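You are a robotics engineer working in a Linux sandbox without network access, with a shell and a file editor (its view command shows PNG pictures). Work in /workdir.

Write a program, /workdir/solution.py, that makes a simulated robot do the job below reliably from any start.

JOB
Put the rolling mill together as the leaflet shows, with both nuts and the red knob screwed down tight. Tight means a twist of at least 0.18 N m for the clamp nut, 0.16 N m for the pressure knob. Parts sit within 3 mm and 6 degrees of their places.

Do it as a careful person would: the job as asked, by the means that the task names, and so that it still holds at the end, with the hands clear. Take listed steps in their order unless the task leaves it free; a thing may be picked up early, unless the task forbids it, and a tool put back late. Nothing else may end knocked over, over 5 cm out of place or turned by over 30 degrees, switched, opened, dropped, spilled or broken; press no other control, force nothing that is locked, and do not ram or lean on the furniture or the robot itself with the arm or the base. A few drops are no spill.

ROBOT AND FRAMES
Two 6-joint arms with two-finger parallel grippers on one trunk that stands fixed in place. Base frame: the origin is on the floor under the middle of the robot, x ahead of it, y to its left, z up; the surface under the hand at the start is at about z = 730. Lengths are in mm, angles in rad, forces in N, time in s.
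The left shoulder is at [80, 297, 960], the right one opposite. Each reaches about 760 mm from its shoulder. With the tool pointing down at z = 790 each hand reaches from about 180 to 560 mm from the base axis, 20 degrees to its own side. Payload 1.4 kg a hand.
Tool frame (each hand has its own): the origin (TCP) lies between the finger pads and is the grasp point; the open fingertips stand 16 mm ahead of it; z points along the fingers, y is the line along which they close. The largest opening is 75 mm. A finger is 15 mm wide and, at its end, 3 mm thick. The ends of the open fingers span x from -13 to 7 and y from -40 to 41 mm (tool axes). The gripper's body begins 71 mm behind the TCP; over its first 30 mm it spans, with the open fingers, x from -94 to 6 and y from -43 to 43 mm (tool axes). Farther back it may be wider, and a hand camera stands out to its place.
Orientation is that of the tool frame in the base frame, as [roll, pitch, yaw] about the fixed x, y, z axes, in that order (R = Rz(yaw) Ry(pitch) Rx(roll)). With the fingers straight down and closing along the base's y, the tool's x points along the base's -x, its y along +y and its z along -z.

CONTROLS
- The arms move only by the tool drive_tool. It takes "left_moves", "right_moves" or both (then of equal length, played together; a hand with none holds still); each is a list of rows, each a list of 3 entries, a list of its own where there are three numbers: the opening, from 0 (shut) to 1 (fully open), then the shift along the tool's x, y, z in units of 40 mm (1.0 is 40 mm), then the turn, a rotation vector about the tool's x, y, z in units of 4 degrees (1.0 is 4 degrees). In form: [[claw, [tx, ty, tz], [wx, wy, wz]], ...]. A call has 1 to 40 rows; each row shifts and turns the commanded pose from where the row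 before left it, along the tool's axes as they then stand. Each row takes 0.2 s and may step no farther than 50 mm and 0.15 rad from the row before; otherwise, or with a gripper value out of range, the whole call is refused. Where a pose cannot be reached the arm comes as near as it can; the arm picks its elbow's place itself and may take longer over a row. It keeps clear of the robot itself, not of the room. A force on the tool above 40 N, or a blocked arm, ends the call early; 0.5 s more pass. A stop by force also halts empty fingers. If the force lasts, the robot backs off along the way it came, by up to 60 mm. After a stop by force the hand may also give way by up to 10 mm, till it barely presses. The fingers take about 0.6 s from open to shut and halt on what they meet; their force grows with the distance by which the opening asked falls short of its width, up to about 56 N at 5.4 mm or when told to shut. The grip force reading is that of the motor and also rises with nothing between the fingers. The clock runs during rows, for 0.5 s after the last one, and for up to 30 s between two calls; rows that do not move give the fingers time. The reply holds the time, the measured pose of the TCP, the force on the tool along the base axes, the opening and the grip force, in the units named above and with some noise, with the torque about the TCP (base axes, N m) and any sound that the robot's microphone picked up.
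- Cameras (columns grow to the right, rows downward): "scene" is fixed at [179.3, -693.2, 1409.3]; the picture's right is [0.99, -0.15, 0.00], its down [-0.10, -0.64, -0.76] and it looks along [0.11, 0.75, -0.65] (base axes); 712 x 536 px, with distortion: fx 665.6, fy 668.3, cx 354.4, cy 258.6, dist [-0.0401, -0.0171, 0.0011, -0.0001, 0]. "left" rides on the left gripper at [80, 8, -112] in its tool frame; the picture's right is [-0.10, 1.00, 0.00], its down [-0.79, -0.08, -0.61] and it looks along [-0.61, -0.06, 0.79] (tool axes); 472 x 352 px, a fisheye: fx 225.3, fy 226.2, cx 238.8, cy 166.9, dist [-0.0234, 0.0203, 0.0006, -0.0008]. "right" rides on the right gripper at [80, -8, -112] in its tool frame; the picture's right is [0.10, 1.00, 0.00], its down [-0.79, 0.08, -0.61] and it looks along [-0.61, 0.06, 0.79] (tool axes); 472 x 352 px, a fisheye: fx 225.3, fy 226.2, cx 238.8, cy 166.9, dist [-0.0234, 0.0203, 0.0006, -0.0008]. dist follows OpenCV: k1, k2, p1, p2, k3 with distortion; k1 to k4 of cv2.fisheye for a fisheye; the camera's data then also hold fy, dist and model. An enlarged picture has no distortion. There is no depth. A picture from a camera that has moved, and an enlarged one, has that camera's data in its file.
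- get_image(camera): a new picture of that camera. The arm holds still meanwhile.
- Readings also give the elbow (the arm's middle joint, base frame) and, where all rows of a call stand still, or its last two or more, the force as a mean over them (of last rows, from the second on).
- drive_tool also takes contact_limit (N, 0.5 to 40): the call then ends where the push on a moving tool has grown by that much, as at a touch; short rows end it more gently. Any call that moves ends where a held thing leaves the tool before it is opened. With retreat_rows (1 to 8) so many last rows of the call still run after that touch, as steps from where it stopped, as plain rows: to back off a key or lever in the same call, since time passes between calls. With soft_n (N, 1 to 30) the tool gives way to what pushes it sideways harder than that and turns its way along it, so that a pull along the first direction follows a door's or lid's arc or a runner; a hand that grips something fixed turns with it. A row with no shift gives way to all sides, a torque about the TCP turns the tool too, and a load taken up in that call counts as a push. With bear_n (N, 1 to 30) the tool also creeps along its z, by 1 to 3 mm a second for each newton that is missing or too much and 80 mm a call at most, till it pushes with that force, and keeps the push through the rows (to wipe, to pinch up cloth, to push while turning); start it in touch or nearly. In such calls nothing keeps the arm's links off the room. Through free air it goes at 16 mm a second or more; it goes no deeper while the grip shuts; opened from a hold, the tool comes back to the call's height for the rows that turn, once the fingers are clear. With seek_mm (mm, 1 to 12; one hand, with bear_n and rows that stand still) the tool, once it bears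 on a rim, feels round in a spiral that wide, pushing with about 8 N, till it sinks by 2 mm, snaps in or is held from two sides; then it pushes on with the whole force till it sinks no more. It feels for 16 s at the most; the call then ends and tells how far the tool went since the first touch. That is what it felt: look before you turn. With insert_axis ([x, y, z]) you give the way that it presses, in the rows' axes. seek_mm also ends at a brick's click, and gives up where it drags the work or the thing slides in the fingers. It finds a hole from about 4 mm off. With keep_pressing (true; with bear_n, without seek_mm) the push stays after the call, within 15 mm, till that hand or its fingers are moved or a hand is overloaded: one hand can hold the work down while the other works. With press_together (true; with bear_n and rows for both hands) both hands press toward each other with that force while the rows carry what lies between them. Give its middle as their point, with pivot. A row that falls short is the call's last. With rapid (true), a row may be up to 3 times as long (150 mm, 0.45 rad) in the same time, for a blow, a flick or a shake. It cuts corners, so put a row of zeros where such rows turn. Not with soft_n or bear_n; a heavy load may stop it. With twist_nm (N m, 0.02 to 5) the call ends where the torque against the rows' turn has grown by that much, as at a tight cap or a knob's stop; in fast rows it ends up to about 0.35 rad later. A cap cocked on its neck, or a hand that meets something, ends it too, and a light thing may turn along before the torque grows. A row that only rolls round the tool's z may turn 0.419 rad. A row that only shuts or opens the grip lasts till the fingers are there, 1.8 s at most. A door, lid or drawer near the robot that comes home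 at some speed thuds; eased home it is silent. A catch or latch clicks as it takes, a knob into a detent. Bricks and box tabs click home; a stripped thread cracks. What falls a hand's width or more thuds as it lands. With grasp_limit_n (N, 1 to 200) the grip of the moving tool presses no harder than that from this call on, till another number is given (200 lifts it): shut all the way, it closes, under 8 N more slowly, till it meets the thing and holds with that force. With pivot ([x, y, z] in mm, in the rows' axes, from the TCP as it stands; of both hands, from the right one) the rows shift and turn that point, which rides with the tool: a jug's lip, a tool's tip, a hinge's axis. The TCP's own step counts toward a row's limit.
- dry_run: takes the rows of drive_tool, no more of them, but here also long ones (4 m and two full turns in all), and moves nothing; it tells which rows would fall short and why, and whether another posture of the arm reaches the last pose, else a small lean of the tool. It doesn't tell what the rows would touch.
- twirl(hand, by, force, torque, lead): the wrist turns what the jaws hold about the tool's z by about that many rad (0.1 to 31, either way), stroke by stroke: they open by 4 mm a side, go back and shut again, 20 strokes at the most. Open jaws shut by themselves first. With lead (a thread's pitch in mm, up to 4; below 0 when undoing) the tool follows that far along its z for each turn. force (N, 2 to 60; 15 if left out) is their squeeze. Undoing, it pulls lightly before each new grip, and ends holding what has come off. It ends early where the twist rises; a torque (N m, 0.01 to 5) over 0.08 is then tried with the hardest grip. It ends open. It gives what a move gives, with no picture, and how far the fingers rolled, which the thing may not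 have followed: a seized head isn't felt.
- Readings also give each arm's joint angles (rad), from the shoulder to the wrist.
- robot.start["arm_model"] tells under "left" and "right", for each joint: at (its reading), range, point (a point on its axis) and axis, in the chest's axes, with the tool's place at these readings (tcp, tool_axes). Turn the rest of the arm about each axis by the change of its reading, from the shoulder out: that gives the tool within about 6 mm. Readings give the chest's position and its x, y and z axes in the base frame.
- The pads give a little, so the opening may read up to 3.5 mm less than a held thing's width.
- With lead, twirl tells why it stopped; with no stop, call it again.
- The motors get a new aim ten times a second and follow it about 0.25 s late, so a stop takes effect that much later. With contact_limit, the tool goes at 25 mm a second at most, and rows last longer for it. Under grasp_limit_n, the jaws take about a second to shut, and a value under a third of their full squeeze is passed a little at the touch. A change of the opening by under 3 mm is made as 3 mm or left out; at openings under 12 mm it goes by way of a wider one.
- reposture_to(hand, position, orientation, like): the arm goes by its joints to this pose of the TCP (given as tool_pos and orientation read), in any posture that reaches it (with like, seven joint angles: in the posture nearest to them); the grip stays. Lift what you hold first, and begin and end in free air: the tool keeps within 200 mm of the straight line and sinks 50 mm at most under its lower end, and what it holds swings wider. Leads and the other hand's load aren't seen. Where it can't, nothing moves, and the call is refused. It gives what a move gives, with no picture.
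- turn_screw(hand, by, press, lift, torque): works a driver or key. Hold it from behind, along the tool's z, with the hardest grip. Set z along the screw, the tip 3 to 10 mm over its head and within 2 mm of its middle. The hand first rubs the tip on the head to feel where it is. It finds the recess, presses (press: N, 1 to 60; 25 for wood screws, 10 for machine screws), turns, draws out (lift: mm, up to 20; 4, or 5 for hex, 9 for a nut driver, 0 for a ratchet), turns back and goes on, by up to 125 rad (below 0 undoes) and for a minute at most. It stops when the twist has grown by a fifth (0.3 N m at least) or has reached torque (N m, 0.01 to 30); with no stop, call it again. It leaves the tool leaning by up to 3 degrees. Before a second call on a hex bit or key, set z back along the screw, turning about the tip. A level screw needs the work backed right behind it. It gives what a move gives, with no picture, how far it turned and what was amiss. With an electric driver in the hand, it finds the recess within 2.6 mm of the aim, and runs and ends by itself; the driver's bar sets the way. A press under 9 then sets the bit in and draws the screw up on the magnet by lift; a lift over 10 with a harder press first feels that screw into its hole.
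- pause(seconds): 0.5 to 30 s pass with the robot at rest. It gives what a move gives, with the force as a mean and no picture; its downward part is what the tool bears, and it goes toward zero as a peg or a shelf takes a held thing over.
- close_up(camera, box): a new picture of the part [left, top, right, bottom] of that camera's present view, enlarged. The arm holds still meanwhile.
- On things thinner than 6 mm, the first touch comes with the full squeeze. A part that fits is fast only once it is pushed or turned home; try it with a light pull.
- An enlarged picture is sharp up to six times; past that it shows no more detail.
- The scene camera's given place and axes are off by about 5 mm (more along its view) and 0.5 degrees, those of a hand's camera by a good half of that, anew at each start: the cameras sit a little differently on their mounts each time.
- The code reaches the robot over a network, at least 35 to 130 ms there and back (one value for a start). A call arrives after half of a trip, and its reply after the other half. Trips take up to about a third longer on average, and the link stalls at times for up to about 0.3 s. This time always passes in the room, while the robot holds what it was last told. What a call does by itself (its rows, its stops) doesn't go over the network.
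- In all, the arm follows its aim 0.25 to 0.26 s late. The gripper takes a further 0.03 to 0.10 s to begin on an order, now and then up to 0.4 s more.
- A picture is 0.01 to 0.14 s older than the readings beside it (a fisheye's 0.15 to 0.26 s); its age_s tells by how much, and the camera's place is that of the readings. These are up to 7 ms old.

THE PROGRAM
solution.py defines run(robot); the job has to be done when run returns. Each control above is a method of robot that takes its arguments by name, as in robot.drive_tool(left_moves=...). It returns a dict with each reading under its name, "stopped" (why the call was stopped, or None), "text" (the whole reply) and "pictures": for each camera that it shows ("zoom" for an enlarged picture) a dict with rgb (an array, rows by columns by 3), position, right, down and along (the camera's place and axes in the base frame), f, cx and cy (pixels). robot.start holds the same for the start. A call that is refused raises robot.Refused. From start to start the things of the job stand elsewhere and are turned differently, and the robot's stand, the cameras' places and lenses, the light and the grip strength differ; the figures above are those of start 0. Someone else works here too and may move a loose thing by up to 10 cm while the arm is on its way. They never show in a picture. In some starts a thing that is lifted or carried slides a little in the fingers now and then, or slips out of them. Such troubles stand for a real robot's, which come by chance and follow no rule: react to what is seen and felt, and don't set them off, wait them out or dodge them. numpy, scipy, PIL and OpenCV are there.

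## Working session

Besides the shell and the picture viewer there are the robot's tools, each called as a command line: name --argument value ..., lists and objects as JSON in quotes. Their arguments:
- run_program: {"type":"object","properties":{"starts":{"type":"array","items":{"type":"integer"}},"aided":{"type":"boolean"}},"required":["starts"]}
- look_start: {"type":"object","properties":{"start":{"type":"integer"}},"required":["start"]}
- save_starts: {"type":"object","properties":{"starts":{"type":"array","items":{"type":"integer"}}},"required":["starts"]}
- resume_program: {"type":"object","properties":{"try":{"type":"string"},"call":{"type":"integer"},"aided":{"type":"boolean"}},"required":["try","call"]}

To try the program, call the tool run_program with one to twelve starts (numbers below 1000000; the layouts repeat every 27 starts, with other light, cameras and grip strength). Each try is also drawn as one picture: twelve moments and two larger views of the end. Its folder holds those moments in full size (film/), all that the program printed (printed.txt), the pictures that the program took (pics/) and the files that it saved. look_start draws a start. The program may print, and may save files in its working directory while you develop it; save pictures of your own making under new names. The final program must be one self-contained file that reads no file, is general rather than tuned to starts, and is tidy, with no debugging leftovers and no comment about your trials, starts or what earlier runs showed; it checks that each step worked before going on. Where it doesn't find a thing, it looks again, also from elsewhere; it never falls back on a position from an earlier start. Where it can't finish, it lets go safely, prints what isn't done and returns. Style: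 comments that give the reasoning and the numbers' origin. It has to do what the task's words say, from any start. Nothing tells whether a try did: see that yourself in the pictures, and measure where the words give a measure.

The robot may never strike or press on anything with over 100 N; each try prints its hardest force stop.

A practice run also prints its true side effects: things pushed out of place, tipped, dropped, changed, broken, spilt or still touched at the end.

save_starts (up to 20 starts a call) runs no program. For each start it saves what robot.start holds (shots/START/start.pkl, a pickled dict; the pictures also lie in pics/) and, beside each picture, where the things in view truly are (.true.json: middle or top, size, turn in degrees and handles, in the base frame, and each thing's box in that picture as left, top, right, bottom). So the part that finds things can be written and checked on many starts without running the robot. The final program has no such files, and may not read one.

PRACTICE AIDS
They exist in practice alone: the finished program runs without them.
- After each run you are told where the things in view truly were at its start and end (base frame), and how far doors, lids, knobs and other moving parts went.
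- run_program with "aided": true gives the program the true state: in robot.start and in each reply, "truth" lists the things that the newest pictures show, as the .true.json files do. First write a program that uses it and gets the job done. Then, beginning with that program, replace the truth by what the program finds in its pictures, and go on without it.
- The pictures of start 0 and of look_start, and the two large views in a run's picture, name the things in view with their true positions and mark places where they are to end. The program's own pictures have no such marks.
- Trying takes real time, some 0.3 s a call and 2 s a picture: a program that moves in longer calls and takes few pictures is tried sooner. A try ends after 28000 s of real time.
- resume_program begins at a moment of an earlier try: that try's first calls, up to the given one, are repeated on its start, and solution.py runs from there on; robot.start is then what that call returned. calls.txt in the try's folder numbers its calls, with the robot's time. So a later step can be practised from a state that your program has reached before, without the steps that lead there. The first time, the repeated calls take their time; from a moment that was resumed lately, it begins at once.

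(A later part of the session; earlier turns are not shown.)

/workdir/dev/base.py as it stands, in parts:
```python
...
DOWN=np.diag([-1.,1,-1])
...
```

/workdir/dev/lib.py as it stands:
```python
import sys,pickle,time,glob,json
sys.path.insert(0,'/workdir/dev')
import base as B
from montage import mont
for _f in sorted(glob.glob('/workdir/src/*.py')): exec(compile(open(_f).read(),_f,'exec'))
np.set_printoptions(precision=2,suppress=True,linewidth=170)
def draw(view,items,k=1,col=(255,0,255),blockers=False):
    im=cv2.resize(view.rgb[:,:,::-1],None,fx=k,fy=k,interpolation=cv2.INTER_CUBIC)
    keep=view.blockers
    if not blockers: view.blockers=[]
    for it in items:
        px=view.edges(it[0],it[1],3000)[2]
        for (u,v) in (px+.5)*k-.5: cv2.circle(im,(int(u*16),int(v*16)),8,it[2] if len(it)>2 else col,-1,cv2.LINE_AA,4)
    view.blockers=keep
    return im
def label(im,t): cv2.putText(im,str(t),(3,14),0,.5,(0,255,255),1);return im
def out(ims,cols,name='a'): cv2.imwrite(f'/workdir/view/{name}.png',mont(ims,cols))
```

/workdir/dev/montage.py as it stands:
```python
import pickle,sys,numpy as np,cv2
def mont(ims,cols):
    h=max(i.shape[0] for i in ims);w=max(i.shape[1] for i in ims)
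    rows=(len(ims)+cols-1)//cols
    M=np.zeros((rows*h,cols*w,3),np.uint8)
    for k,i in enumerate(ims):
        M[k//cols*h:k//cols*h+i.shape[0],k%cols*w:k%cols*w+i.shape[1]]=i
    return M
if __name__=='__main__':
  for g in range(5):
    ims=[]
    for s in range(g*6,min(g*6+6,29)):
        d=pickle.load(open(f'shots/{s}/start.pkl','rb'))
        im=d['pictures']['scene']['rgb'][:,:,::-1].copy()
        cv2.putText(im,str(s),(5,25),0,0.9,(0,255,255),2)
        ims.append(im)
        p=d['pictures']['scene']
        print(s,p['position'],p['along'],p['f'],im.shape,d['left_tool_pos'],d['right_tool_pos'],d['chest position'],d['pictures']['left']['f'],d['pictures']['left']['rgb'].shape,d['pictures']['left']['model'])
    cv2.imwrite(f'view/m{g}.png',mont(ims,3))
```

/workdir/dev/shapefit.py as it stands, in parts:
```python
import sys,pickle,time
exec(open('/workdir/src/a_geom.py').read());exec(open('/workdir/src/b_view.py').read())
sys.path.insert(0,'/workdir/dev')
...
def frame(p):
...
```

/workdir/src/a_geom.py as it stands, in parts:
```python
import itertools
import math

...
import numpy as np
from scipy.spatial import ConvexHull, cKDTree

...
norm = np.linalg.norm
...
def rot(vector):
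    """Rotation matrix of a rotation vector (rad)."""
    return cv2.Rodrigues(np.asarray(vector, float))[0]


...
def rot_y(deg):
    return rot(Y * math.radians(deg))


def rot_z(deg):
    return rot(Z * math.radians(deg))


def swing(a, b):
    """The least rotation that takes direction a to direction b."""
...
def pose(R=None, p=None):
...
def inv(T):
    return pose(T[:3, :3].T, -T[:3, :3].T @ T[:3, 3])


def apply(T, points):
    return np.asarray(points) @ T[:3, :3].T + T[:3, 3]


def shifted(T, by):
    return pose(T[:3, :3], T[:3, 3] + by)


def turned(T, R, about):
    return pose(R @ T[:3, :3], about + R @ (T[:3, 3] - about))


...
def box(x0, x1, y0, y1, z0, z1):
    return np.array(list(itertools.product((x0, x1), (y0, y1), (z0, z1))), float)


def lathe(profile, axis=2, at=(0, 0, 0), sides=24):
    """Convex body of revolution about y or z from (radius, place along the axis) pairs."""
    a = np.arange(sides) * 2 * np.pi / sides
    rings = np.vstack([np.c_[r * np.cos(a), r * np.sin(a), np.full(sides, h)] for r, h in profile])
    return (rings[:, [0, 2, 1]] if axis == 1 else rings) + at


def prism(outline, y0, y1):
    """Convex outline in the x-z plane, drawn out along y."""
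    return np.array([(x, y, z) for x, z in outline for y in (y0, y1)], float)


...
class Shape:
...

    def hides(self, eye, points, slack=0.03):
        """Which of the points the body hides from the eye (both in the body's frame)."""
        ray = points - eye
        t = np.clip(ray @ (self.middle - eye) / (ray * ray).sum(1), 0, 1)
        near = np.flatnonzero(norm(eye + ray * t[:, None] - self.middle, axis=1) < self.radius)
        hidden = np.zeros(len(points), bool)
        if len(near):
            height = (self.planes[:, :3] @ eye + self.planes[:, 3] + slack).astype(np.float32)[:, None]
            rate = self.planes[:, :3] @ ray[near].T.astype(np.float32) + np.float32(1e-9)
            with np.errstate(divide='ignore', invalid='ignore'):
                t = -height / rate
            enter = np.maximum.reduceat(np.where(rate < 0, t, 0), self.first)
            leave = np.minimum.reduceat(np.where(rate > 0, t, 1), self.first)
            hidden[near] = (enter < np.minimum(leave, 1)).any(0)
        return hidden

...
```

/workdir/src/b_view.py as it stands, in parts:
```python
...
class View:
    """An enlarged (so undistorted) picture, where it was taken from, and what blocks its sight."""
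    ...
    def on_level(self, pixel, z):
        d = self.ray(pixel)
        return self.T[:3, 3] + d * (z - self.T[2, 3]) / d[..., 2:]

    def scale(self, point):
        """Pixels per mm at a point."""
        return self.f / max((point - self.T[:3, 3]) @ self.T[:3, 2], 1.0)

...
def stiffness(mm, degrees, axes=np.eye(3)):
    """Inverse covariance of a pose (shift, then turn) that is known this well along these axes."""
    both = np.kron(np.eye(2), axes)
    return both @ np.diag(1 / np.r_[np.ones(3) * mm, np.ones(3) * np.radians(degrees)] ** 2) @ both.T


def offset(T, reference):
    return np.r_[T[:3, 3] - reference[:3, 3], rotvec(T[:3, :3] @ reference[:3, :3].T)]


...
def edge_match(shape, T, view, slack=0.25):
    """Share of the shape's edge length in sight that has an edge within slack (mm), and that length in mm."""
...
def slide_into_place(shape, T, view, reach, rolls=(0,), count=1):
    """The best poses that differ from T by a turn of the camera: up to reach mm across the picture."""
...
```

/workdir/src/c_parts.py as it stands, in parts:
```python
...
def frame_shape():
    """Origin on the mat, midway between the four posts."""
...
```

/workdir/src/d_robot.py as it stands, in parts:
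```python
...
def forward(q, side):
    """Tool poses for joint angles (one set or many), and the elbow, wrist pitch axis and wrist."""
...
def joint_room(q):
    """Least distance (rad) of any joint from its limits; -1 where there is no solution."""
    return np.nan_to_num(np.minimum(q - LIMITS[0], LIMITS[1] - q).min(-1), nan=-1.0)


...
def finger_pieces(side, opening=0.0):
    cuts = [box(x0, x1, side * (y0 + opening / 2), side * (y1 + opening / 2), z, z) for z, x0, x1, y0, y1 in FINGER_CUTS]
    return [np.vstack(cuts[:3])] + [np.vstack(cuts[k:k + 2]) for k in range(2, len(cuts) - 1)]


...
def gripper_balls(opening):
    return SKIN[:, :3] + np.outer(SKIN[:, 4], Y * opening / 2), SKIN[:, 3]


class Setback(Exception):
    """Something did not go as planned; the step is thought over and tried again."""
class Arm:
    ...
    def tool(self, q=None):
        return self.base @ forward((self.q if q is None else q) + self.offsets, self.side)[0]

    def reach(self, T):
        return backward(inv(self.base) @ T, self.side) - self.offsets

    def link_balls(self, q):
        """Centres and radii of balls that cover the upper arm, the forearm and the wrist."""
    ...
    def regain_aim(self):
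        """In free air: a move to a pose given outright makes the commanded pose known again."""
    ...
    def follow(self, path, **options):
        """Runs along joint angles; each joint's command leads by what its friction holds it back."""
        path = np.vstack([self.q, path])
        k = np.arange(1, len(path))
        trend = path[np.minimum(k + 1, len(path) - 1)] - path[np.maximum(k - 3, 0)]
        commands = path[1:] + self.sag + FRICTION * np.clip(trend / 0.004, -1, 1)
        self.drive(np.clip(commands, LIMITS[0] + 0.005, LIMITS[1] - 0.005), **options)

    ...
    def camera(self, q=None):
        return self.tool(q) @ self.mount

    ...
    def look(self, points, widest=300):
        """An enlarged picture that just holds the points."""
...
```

```bash
cd /workdir && df -h . | tail -1 && du -sh runs
python - <<'E'
s=open('/workdir/src/a_geom.py').read()
s=s.replace('''    def hides(self, eye''','''    @functools.cached_property
    def skin(self):
        """Points about 4 mm apart all over the body, for telling how near it comes to other things."""
        grid = np.stack(np.meshgrid(*(np.linspace(a + 0.2, b - 0.2, 2 + int((b - a) / 5))
                                      for a, b in zip(self.low, self.high))), -1).reshape(-1, 3)
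        points = np.vstack([self.corners, self.point, grid[abs(self.distance(grid) + 1.5) < 1.5]])
        return points[np.unique(np.floor(points / 4), axis=0, return_index=True)[1]]

    def hides(self, eye''').replace("import itertools\n","import functools\nimport itertools\n")
open('/workdir/src/a_geom.py','w').write(s)
E
cat > src/e_room.py <<'E'


# ----------------------------------------------------------------------------------------------
# What is in the way, and ways round it.
# ----------------------------------------------------------------------------------------------

TABLE_Z = -9.0                                    # the mat is 9 mm thick
TABLE = Shape([box(-205, 600, -540, 590, -60, TABLE_Z)], step=500)
MAT = Shape([box(-160, 160, -340, 340, TABLE_Z, 0)], step=4)
WALL = Shape([box(-900, 900, 585, 700, -800, 900)], step=900)
BENCH = Shape([box(-80, 162, -442, 442, 798, 862), box(-80, 0, -40, 40, 862, 2000)], step=900)
# An A3 card that leans back at 60 degrees; the origin is in the middle of its foot.
LEAFLET = Shape([prism([(0, 0), (148.5, 257), (151, 255.5), (3, 0)], -210, 210)], step=6)
# Millimetres that the hand travels, at most, for one radian of each joint.
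LEVERS = np.array([520, 520, 420, 260, 200, 110])


class Obstacles:
    def __init__(self, things, balls=None):
        self.things = [(shape, inv(T)) for shape, T in things]
        corners = [apply(T, shape.hull) for shape, T in things]
        self.low, self.high = np.array([c.min(0) for c in corners]), np.array([c.max(0) for c in corners])
        self.balls = balls

    def clearance(self, centres, radii=0.0, cap=30.0):
        """Least gap (mm, up to cap) between a set of balls and the obstacles."""
        radii = np.broadcast_to(radii, len(centres))
        low, high = (centres - radii[:, None]).min(0), (centres + radii[:, None]).max(0)
        apart = np.maximum(self.low - high, low - self.high).max(1)
        for k in np.argsort(apart):
            if apart[k] >= cap:
                break
            shape, back = self.things[k]
            local = apply(back, centres)
            near = np.maximum(shape.low - local, local - shape.high).max(1) - radii < cap
            if near.any():
                cap = min(cap, float((shape.distance(local[near]) - radii[near]).min()))
        if self.balls is not None:
            others, sizes = self.balls
            near = np.maximum(others - high, low - others).max(1) - sizes < cap
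            if near.any():
                cap = min(cap, (cdist(centres, others[near]) - radii[:, None] - sizes[near]).min())
        return cap

    def arm_clearance(self, arm, q, opening, load=None, cap=30.0):
        """Least gap for the whole arm at joint angles q; load is points that ride in the tool frame."""
        T = arm.tool(q)
        centres, radii = gripper_balls(opening)
        cap = self.clearance(apply(T, centres), radii, cap)
        if load is not None:
            cap = self.clearance(apply(T, load), cap=cap)
        return self.clearance(*arm.link_balls(q), cap)


def joint_distance(a, b):
    return norm((np.asarray(a) - b) * LEVERS, axis=-1)


def find_way(start, goal, clearance, margin=24.0):
    """Corners of a free way through joint space: straight if that will do, else by two random trees."""
    ends = [(q, clearance(q) - 1.5) for q in (start, goal)]

    def free(a, b):
        length, done = joint_distance(a, b) + 1e-9, 0.0
        while done < length:
            q = a + (b - a) * done / length
            # The margin shrinks near the ends, which may be close to things.
            spare = clearance(q) - min(margin, *(room + 0.15 * joint_distance(q, end) for end, room in ends))
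            if spare < 0:
                return False
            done += 10 + 0.7 * spare
        return True

    if free(start, goal):
        return [start, goal]
    rng = np.random.default_rng(0)
    trees = [[[start]], [[goal]]]
    for turn in range(500):
        grown, other = trees[turn % 2], trees[1 - turn % 2]
        # Mostly draw near the direct way, and leaning toward a raised hand.
        spread = min(1.0, 0.25 + turn / 150)
        target = start + (goal - start) * rng.random() + spread * rng.normal([0, -0.5, 0, 0, 0, 0], 0.6)
        target = np.clip(target, LIMITS[0] + 0.05, LIMITS[1] - 0.05)
        branch = min(grown, key=lambda b: joint_distance(b[-1], target))
        tip = branch[-1] + (target - branch[-1]) * min(1, rng.uniform(50, 200) / joint_distance(branch[-1], target))
        if free(branch[-1], tip):
            grown.append(branch + [tip])
            meet = min(other, key=lambda b: joint_distance(b[-1], tip))
            if free(tip, meet[-1]):
                way = (grown[-1] + meet[::-1])[::-1 if turn % 2 else 1]
                short = [0]
                while short[-1] < len(way) - 1:
                    i = short[-1]
                    short.append(next(j for j in range(len(way) - 1, i, -1) if j == i + 1 or free(way[i], way[j])))
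                return [way[i] for i in short]
    raise Setback('no free way was found')


def paced(way, speed):
    """Joint angles along a way, at most speed mm a row, easing in and out of every corner."""
    path = []
    for a, b in zip(way, way[1:]):
        n = math.ceil(joint_distance(a, b) / speed) + 2
        pace = np.minimum(1, 0.4 * np.minimum(np.arange(n) + 1, n - np.arange(n)))
        path += list(a + np.outer(np.cumsum(pace) / pace.sum(), b - a))
    return np.array(path)
E
sed -i 's/^from scipy.spatial import ConvexHull, cKDTree/from scipy.optimize import least_squares\nfrom scipy.spatial import ConvexHull, cKDTree\nfrom scipy.spatial.distance import cdist/' src/a_geom.py
cat > src/g_shop.py <<'E'


# ----------------------------------------------------------------------------------------------
# The workplace: both arms, what is known to be where, and how to get a look at it.
# The world's origin is the mill frame's, so every sight of the frame also calibrates an arm.
# ----------------------------------------------------------------------------------------------

FRAME = frame_shape()
HERE = np.eye(4)
OPEN_FINGERS = Shape(finger_pieces(1, FULL_OPENING) + finger_pieces(-1, FULL_OPENING))
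# The middle of the band that a hand camera sees past its own fingers, in tool axes.
CLEAR_SIGHT = rot_y(-14) @ Z


def calibrate(arm):
    """Joint offsets and base pose that best explain where the arm's camera saw the frame from."""
    q, seen = np.array([s[0] for s in arm.sightings]), [s[1] for s in arm.sightings]

    def base(x):
        return shifted(turned(arm.rough_base, rot(x[9:]), np.zeros(3)), x[6:9])

    def misfit(x):
        cameras = base(x) @ forward(q + x[:6], arm.side)[0] @ arm.mount
        # What the model leaves over is about 1 mm and 0.25 degrees.
        errors = np.array([offset(a, b) for a, b in zip(cameras, seen)]) / np.repeat([1.0, 0.0044], 3)
        return np.r_[errors.ravel(), x / [0.01, 0.02, 0.02, 0.04, 0.04, 0.05, 30, 30, 5, 0.008, 0.008, 0.08]]

    x = least_squares(misfit, arm.solution, loss='soft_l1', f_scale=2, x_scale='jac').x
    arm.solution, arm.offsets, arm.base = x, x[:6], base(x)


def viewpoints(arm, target, distances, slant=20.0):
    """Joint angles from which the camera sees a point past the fingers, with the direction of each sight
    and a cost that favours the first distance, the given slant (degrees) and room in the joints."""
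    sights = [rot_z(a) @ rot_y(t) for t in (8, 20, 32, 44, 56) for a in range(0, 360, 20)]
    axes = np.array([S @ DOWN @ rot_z(r) @ swing(CLEAR_SIGHT, Z) for S in sights for r in range(0, 360, 20)])
    sight = axes @ CLEAR_SIGHT
    found = []
    for rank, distance in enumerate(distances):
        T = np.tile(np.eye(4), (len(axes), 1, 1))
        T[:, :3, :3], T[:, :3, 3] = axes, target - distance * sight - axes @ arm.mount[:3, 3]
        q = arm.reach(T)
        ok = joint_room(q) > 0.06
        cost = rank + abs(np.degrees(np.arccos(-sight[:, 2])) - slant) / 15 + 0.1 / np.maximum(joint_room(q), 0.06)
        found.append((q[ok], sight[ok], cost[ok]))
    return [np.concatenate(column) for column in zip(*found)]


class Shop:
    def __init__(self, robot):
        self.robot = robot
        self.arms = [Arm(robot, 'left'), Arm(robot, 'right')]
        self.parts = []
        self.scenery = []

    def other(self, arm):
        return self.arms[self.arms[0] is arm]

    def things(self, without=()):
        return self.scenery + [(p.kind.shape, p.T) for p in self.parts if p.T is not None and p not in without]

    def obstacles(self, arm, without=(), alone=False):
        """All that the arm must keep off; alone leaves out the other arm, which can be moved away."""
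        things = self.things(without) + [(BENCH, arm.base)]
        if alone:
            return Obstacles(things)
        other = self.other(arm)
        centres, radii = other.link_balls(other.q)
        hand = apply(other.tool(), [(-44, 0, -70), (-10, 0, -10), (30, 0, -120), (84, 0, -118), (-44, 0, -130)])
        return Obstacles(things, (np.vstack([centres, hand]), np.r_[radii, 85, 52, 35, 32, 45]))

    def travel(self, arm, goal):
        """Moves an arm, and what it holds, to joint angles by a free way."""
        arm.regain_aim()
        load = None if arm.held is None else apply(arm.held.grip, arm.held.kind.shape.skin)
        obstacles = self.obstacles(arm)
        way = find_way(arm.q, goal, lambda q: obstacles.arm_clearance(arm, q, arm.opening, load, cap=60))
        arm.follow(np.vstack([paced(way, 45 if load is None else 32), goal]))

    def park(self, arm):
        """Folds an arm up over its own end of the bench."""
        home = np.array([0.25 * arm.side, -0.35, 1.35, 1.35, 0, 0])
        if joint_distance(arm.q, home) > 40:
            self.travel(arm, home)

    def go_see(self, arm, target, distances, slant=20.0, unlike=(), points=None):
        """Takes an arm to a good place for seeing a point; unlike lists sight directions to keep away from."""
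        q, sight, cost = viewpoints(arm, target, distances, slant)
        cost += joint_distance(q, arm.q) / 500
        for direction in unlike:
            cost += 4 * np.exp(-np.arccos(np.clip(sight @ direction, -1, 1)) / 0.35)
        obstacles = self.obstacles(arm)
        blockers = [thing for thing in self.things() if thing[0] not in (TABLE, MAT)] + [(BENCH, arm.base)]
        for k in np.argsort(cost)[:150]:
            eye = arm.camera(q[k])[:3, 3]
            if points is not None and np.any([s.hides(apply(inv(T), eye), apply(inv(T), points))
                                              for s, T in blockers], 0).mean() > 0.25:
                continue
            if obstacles.arm_clearance(arm, q[k], arm.opening) >= 28:
                self.travel(arm, q[k])
                return sight[k]
        raise Setback(f'the {arm.name} camera cannot get a sight there')

    # -- getting one's bearings

    def get_bearings(self):
        """Finds the frame, then each camera's place on its hand and each arm's true joint angles."""
        for arm in self.arms:
            arm.base = pose(p=[0, 0, -730 + TABLE_Z])
        # Until things have been seen, all the table is taken to be piled as high as the frame.
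        self.scenery = [(Shape([box(170, 1000, -900, 900, -60, 150), box(590, 1000, -900, 900, 150, 260)], step=900), HERE)]
        for arm in self.arms[::-1]:
            self.park(arm)
        found = self.find_frame()
        for arm in self.arms:
            arm.base = arm.rough_base = inv(found) @ arm.base
            arm.sightings, arm.solution = [], np.zeros(12)
        unseen = Shape([box(-205, 260, -540, 590, TABLE_Z, 115), prism([(205, 0), (355, 265), (460, 0)], -290, 290)], step=900)
        self.scenery = [(TABLE, HERE), (MAT, HERE), (WALL, HERE), (FRAME, HERE), (unseen, HERE)]
        for arm in self.arms:
            self.calibrate_arm(arm)
            self.park(arm)

    def find_frame(self):
        """The frame is the largest green thing; its edges tell it from the bridge plate and the leaflet."""
        for x, y in ((420, 60), (420, -160), (420, 280), (540, 60), (300, 60)):
            arm = self.arms[y < 0]
            target = np.array([x, y, 0.0])
            self.go_see(arm, target, (480, 420), slant=25)
            view = arm.look(target + box(-170, 170, -220, 220, 0, 0))
            red, green, blue = np.moveaxis(cv2.blur(view.rgb.astype(np.float32), (5, 5)) + 5, -1, 0)
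            _, _, stats, middles = cv2.connectedComponentsWithStats((green > 1.1 * red).astype(np.uint8))
            best = (0.45, None)
            for k in 1 + np.argsort(-stats[1:, cv2.CC_STAT_AREA])[:3]:
                centre = view.on_level(middles[k], 35)
                if stats[k, cv2.CC_STAT_AREA] < 3000 * view.scale(centre) ** 2:
                    continue
                tries = [slide_into_place(FRAME, pose(rot_z(yaw), centre - [0, 0, 35]), view, 45)[0]
                         for yaw in range(-40, 41, 4)]
                for T in tries:
                    T = fit(FRAME, T, [view], stiffness(20, 5), (5, 3, 2, 1))[0]
                    best = max(best, (edge_match(FRAME, T, view)[0], T), key=lambda b: b[0])
            self.park(arm)
            if best[1] is not None:
                R = best[1][:3, :3]
                return pose(swing(R[:, 2], Z) @ R, best[1][:3, 3] * [1, 1, 0])
        raise Setback('the frame of the mill was not found')

    def calibrate_arm(self, arm):
        """Looks at the frame in eight postures as unlike each other as can be, and at its own fingers."""
        q, _, cost = viewpoints(arm, np.array([0, -10, 55]), (330, 390, 280), slant=25)
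        obstacles, used, fingers = self.obstacles(arm), [], []
        while len(arm.sightings) < 8:
            if len(used) == 16:
                raise Setback(f'the {arm.name} camera cannot make out the frame')
            novelty = np.min([norm((q - u) * [2, 1, 1, 1, 1, 0.6], axis=1) for u in used], 0) if used else 0
            # The readings may be 3 cm off at first, hence the wide berth.
            k = next(k for k in np.argsort(0.1 * cost - novelty) if obstacles.arm_clearance(arm, q[k], 75, cap=50) >= 50)
            used.append(q[k])
            self.travel(arm, q[k])
            if len(fingers) < 4:
                view = arm.look(apply(arm.tool(), box(-30, 10, -62, 62, -45, 22)))
                view.T, view.blockers = arm.given_mount, [(GRIPPER_BODY, HERE)]
                fingers.append(view)
                guess = slide_into_place(OPEN_FINGERS, HERE, view, 7)[0] if len(fingers) == 1 else guess
                guess = fit(OPEN_FINGERS, guess, fingers, stiffness(3, 0.3), (3, 2, 1, 0.5), expected=HERE, limit=800)[0]
                arm.mount = inv(guess) @ arm.given_mount
            doubt = 45 if len(arm.sightings) < 3 else 20
            view = arm.look(FRAME.hull + np.sign(FRAME.hull - FRAME.middle) * doubt / 3)
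            fits = [fit(FRAME, T, [view], stiffness(20, 5), (4, 3, 2, 1, 0.5))[0]
                    for T in slide_into_place(FRAME, HERE, view, doubt, rolls=(-6, -4, -2, 0, 2, 4, 6), count=4)]
            match, T = max(((edge_match(FRAME, T, view)[0], T) for T in fits), key=lambda f: f[0], default=(0, None))
            if match > 0.5:
                arm.sightings.append((view.q, inv(T) @ view.T))
                calibrate(arm)

    def survey_views(self):
        views = []
        for arm, rows in zip(self.arms, ((400, 200, 0), (-400, -200, 0))):
            for k, y in enumerate(rows):
                for x in (-100, 30, 160)[::-1 if k % 2 else 1]:
                    target = np.array([x, y, 0.0])
                    try:
                        self.go_see(arm, target, (400, 450, 350), slant=20)
                    except Setback:
                        continue
                    views.append(arm.look(target + box(-120, 120, -145, 145, 10, 10)))
                    views[-1].arm = arm.name
            self.park(arm)
        return views
E
cat > dev/build.py <<'E'
import glob,sys
s=''.join(open(f).read() for f in sorted(glob.glob('/workdir/src/*.py')))
for extra in sys.argv[1:]: s+='\n\n'+open(f'/workdir/dev/{extra}.py').read()
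compile(s,'solution.py','exec');open('/workdir/solution.py','w').write(s)
E
cat > dev/hook_survey.py <<'E'
import pickle,traceback,sys,time
np.set_printoptions(precision=1,suppress=True,linewidth=150)
def pack(v): return dict(png=cv2.imencode('.png',v.rgb)[1],T=v.T,f=v.f,centre=v.centre,blockers=[T for _,T in v.blockers],arm=v.arm)
def run(robot):
  try:
    shop=Shop(robot);t=time.time();shop.get_bearings()
    for a in shop.arms:
        e=np.array([offset(a.camera(q),C) for q,C in a.sightings]);print(a.name,'off',a.offsets*1e3,'frame',inv(a.base)[:3,3],'mount',offset(a.mount,a.given_mount)*[1,1,1,57,57,57],'rms',e.std(0)*[1,1,1,57,57,57])
    views=shop.survey_views();print(len(views),time.time()-t,time.process_time())
    pickle.dump(dict(views=[pack(v) for v in views],bases=[a.base for a in shop.arms],cal=[(a.offsets,a.mount) for a in shop.arms]),open('survey.pkl','wb'))
  except Exception: traceback.print_exc(file=sys.stdout)
E
python dev/build.py hook_survey && python - <<'E'
import sys;sys.path.insert(0,'/workdir/dev')
from lib import *
for side in (1,-1):
    T,pl=forward(np.array([0.25 * side, -0.35, 1.35, 1.35, 0, 0]),side);print(T[:3],pl)
E
```

```text
/dev/vda        252G  2.0G   80G   3% /
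421M	runs
[[  -0.68   -0.25    0.69  295.77]
 [  -0.17    0.97    0.18  360.2 ]
 [  -0.71    0.     -0.7  1190.62]] [[  -8.33  282.55 1207.99]
 [ 160.01  325.54 1390.86]
 [ 211.09  338.58 1338.79]]
[[  -0.68    0.25    0.69  295.77]
 [   0.17    0.97   -0.18 -360.2 ]
 [  -0.71    0.     -0.7  1190.62]] [[  -8.33 -282.55 1207.99]
 [ 160.01 -325.54 1390.86]
 [ 211.09 -338.58 1338.79]]
```

run_program --starts '[0]' --aided true

```text
start 0: the program ran to its end; ended at 183 s after 86 calls; force stops 0; side effects: none; picture: runs/014_start0/film.png
truly, at the start (base frame, mm): short bearing block middle [379.0, 435.0, 739.0], turned 74.0 degrees; short bearing block middle [263.0, 124.0, 748.0], turned -77.0 degrees; tall bearing block middle [517.0, 433.0, 742.0], turned 61.0 degrees; tall bearing block middle [503.0, 149.0, 756.0], turned -61.0 degrees; plain roller middle [293.0, 307.0, 756.0], turned -90.0 degrees; dimpled roller middle [361.0, 296.0, 756.0], turned -90.0 degrees; pressure yoke middle [289.0, -163.0, 752.0], turned -90.0 degrees; bridge plate middle [366.0, -163.0, 752.0], turned -90.0 degrees; steel gear middle [415.0, -299.0, 747.0], turned 123.0 degrees; steel gear middle [230.0, -78.0, 747.0], turned -145.0 degrees; gear guard middle [519.0, -227.0, 789.0], turned -78.0 degrees; hand wheel middle [559.0, 310.0, 749.0], turned -180.0 degrees; feed rest middle [432.0, 245.0, 770.0], turned 175.0 degrees; clamp nut middle [550.0, 40.0, 746.0], turned 138.0 degrees; clamp nut middle [281.0, -262.0, 746.0], turned 87.0 degrees; pressure knob middle [402.0, -72.0, 752.0], turned -77.0 degrees
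truly, at the end (base frame, mm): short bearing block middle [379.0, 435.0, 739.0], turned 74.0 degrees; short bearing block middle [263.0, 124.0, 748.0], turned -77.0 degrees; tall bearing block middle [517.0, 433.0, 742.0], turned 61.0 degrees; tall bearing block middle [503.0, 149.0, 756.0], turned -61.0 degrees; plain roller middle [293.0, 307.0, 756.0], turned -90.0 degrees; dimpled roller middle [361.0, 296.0, 756.0], turned -90.0 degrees; pressure yoke middle [289.0, -163.0, 752.0], turned -90.0 degrees; bridge plate middle [366.0, -163.0, 752.0], turned -90.0 degrees; steel gear middle [415.0, -299.0, 747.0], turned 123.0 degrees; steel gear middle [230.0, -78.0, 747.0], turned -145.0 degrees; gear guard middle [519.0, -227.0, 789.0], turned -78.0 degrees; hand wheel middle [559.0, 310.0, 749.0], turned -180.0 degrees; feed rest middle [432.0, 245.0, 770.0], turned 175.0 degrees; clamp nut middle [550.0, 40.0, 746.0], turned 138.0 degrees; clamp nut middle [281.0, -262.0, 746.0], turned 87.0 degrees; pressure knob middle [402.0, -72.0, 752.0], turned -77.0 degrees
left off [  0.    4.6   6.5  17.7  13.9 -18.3] frame [395.3  84.8 737.2] mount [ 1.2 -3.9  0.2 -0.3  0.2 -0.3] rms [1.4 0.6 0.8 0.2 0.3 0.2]
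right off [-1.7  3.9  4.1 68.9 47.7 -6.4] frame [378.6  93.3 742.5] mount [-1.1 -0.8  0.3 -0.2  0.3  0.1] rms [0.9 1.1 0.9 0.4 0.2 0.3]
18 128.7684669494629 6.335568114
```

```bash
cd /workdir/dev && cat >> lib.py <<'E'
def unpack(d):
    v=View(dict(rgb=cv2.imdecode(d['png'],1),f=d['f'],cx=d['centre'][0],cy=d['centre'][1]),d['T'])
    v.blockers=list(zip([GRIPPER_BODY,FINGERS[-1],FINGERS[1]],d['blockers']));v.arm=d['arm'];return v
E
python - <<'E'
from lib import *
S=pickle.load(open('/workdir/runs/014_start0/survey.pkl','rb'));V=[unpack(d) for d in S['views']]
ims=[]
for v in V:
    v.blockers+=[(FRAME,HERE)];im=draw(v,[(MAT,HERE)],blockers=True);ims.append(cv2.resize(label(im,f'{v.T[:3,3].round()} {v.scale(v.on_level([236,236],0)):.2f}'),(330,330),interpolation=cv2.INTER_AREA))
out(ims,6)
E
```

```text
(no output)
```

View /workdir/view/a.png

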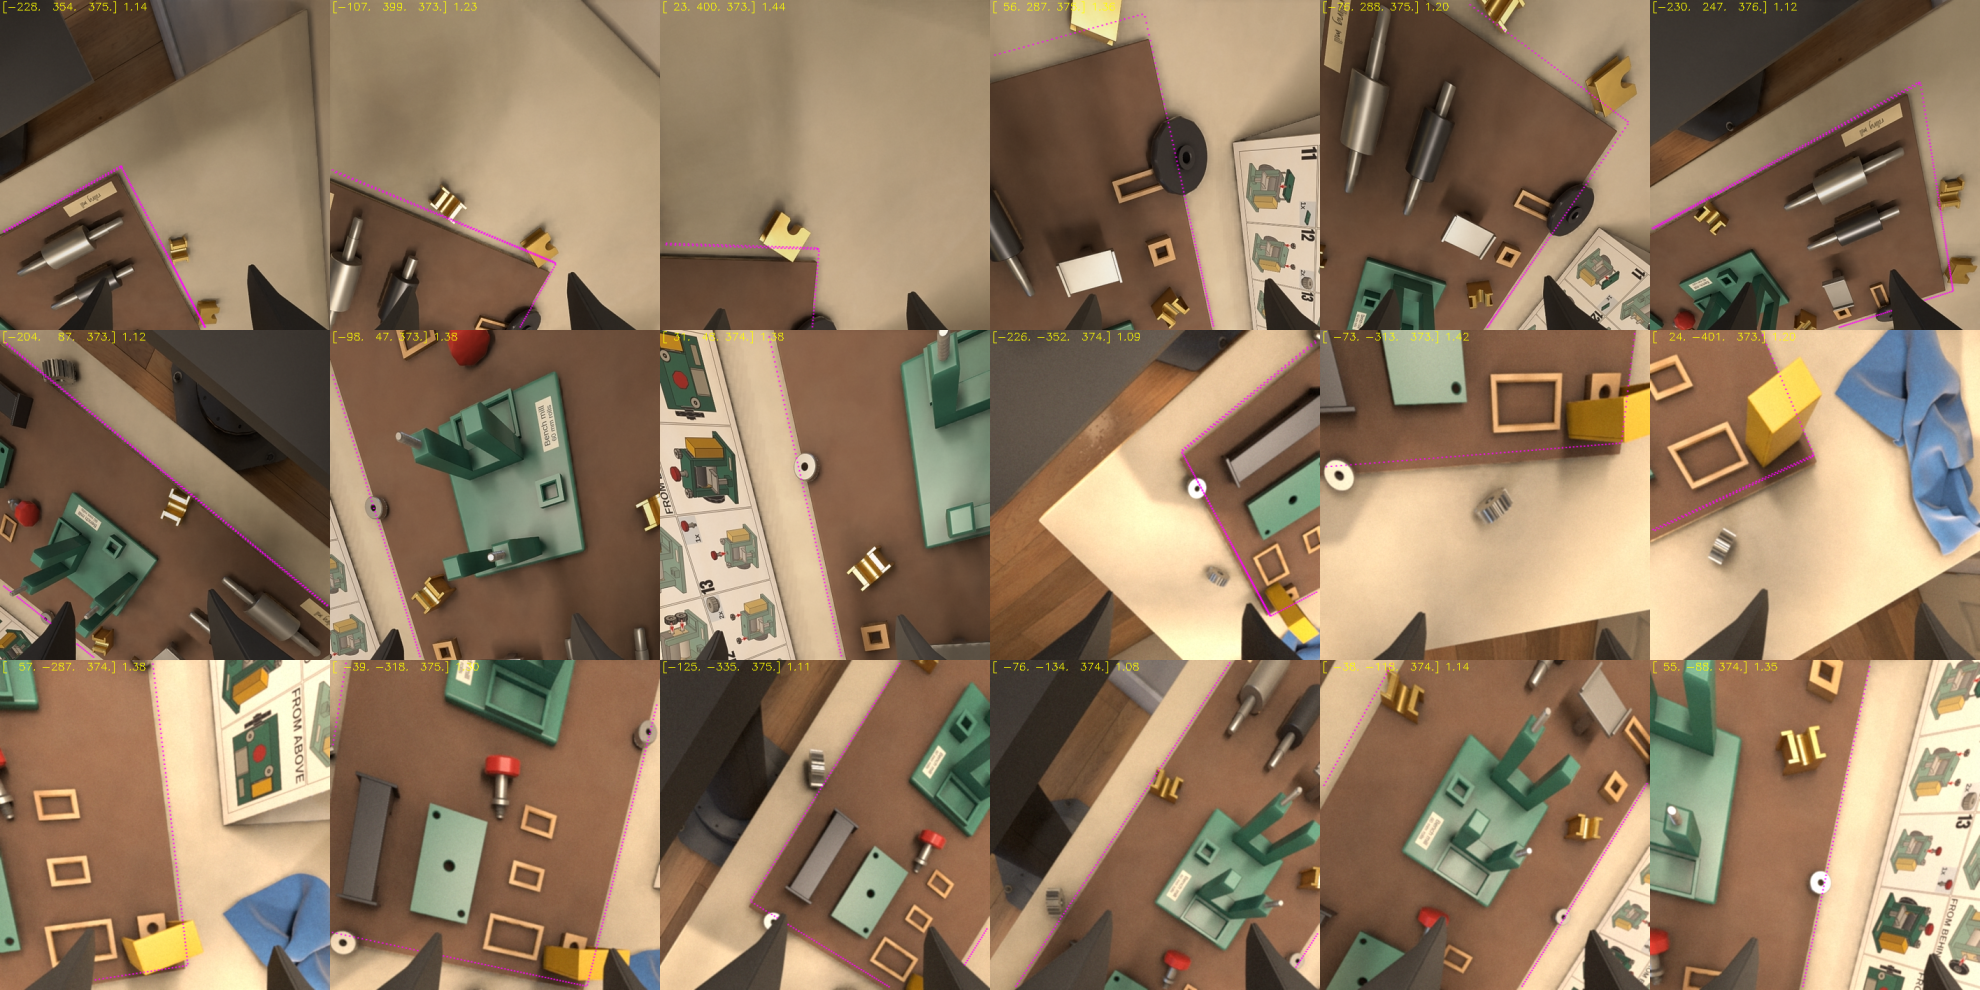

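```bash
cd /workdir && python - <<'E'
s=open('src/g_shop.py').read()
s=s.replace("((400, 200, 0), (-400, -200, 0))","((425, 255, 85), (-425, -255, -85))").replace("arm.look(target + box(-120, 120, -145, 145, 10, 10))","arm.look(lathe([(145, 10)], at=target))").replace("(400, 450, 350), slant=20","(380, 430, 330), slant=20")
open('src/g_shop.py','w').write(s)
s=open('dev/hook_survey.py').read()
s=s.replace("    for a in shop.arms:\n        e=","    log=[]\n    for a in shop.arms:\n        e=").replace("print(a.name,'off'","print(file=open('cal.txt','a'),*(a.name,'off'").replace("e.std(0)*[1,1,1,57,57,57])","e.std(0)*[1,1,1,57,57,57]))").replace("print(len(views),time.time()-t,time.process_time())","pass")
open('dev/hook_survey.py','w').write(s)
E
python dev/build.py hook_survey
```

```text
(no output)
```

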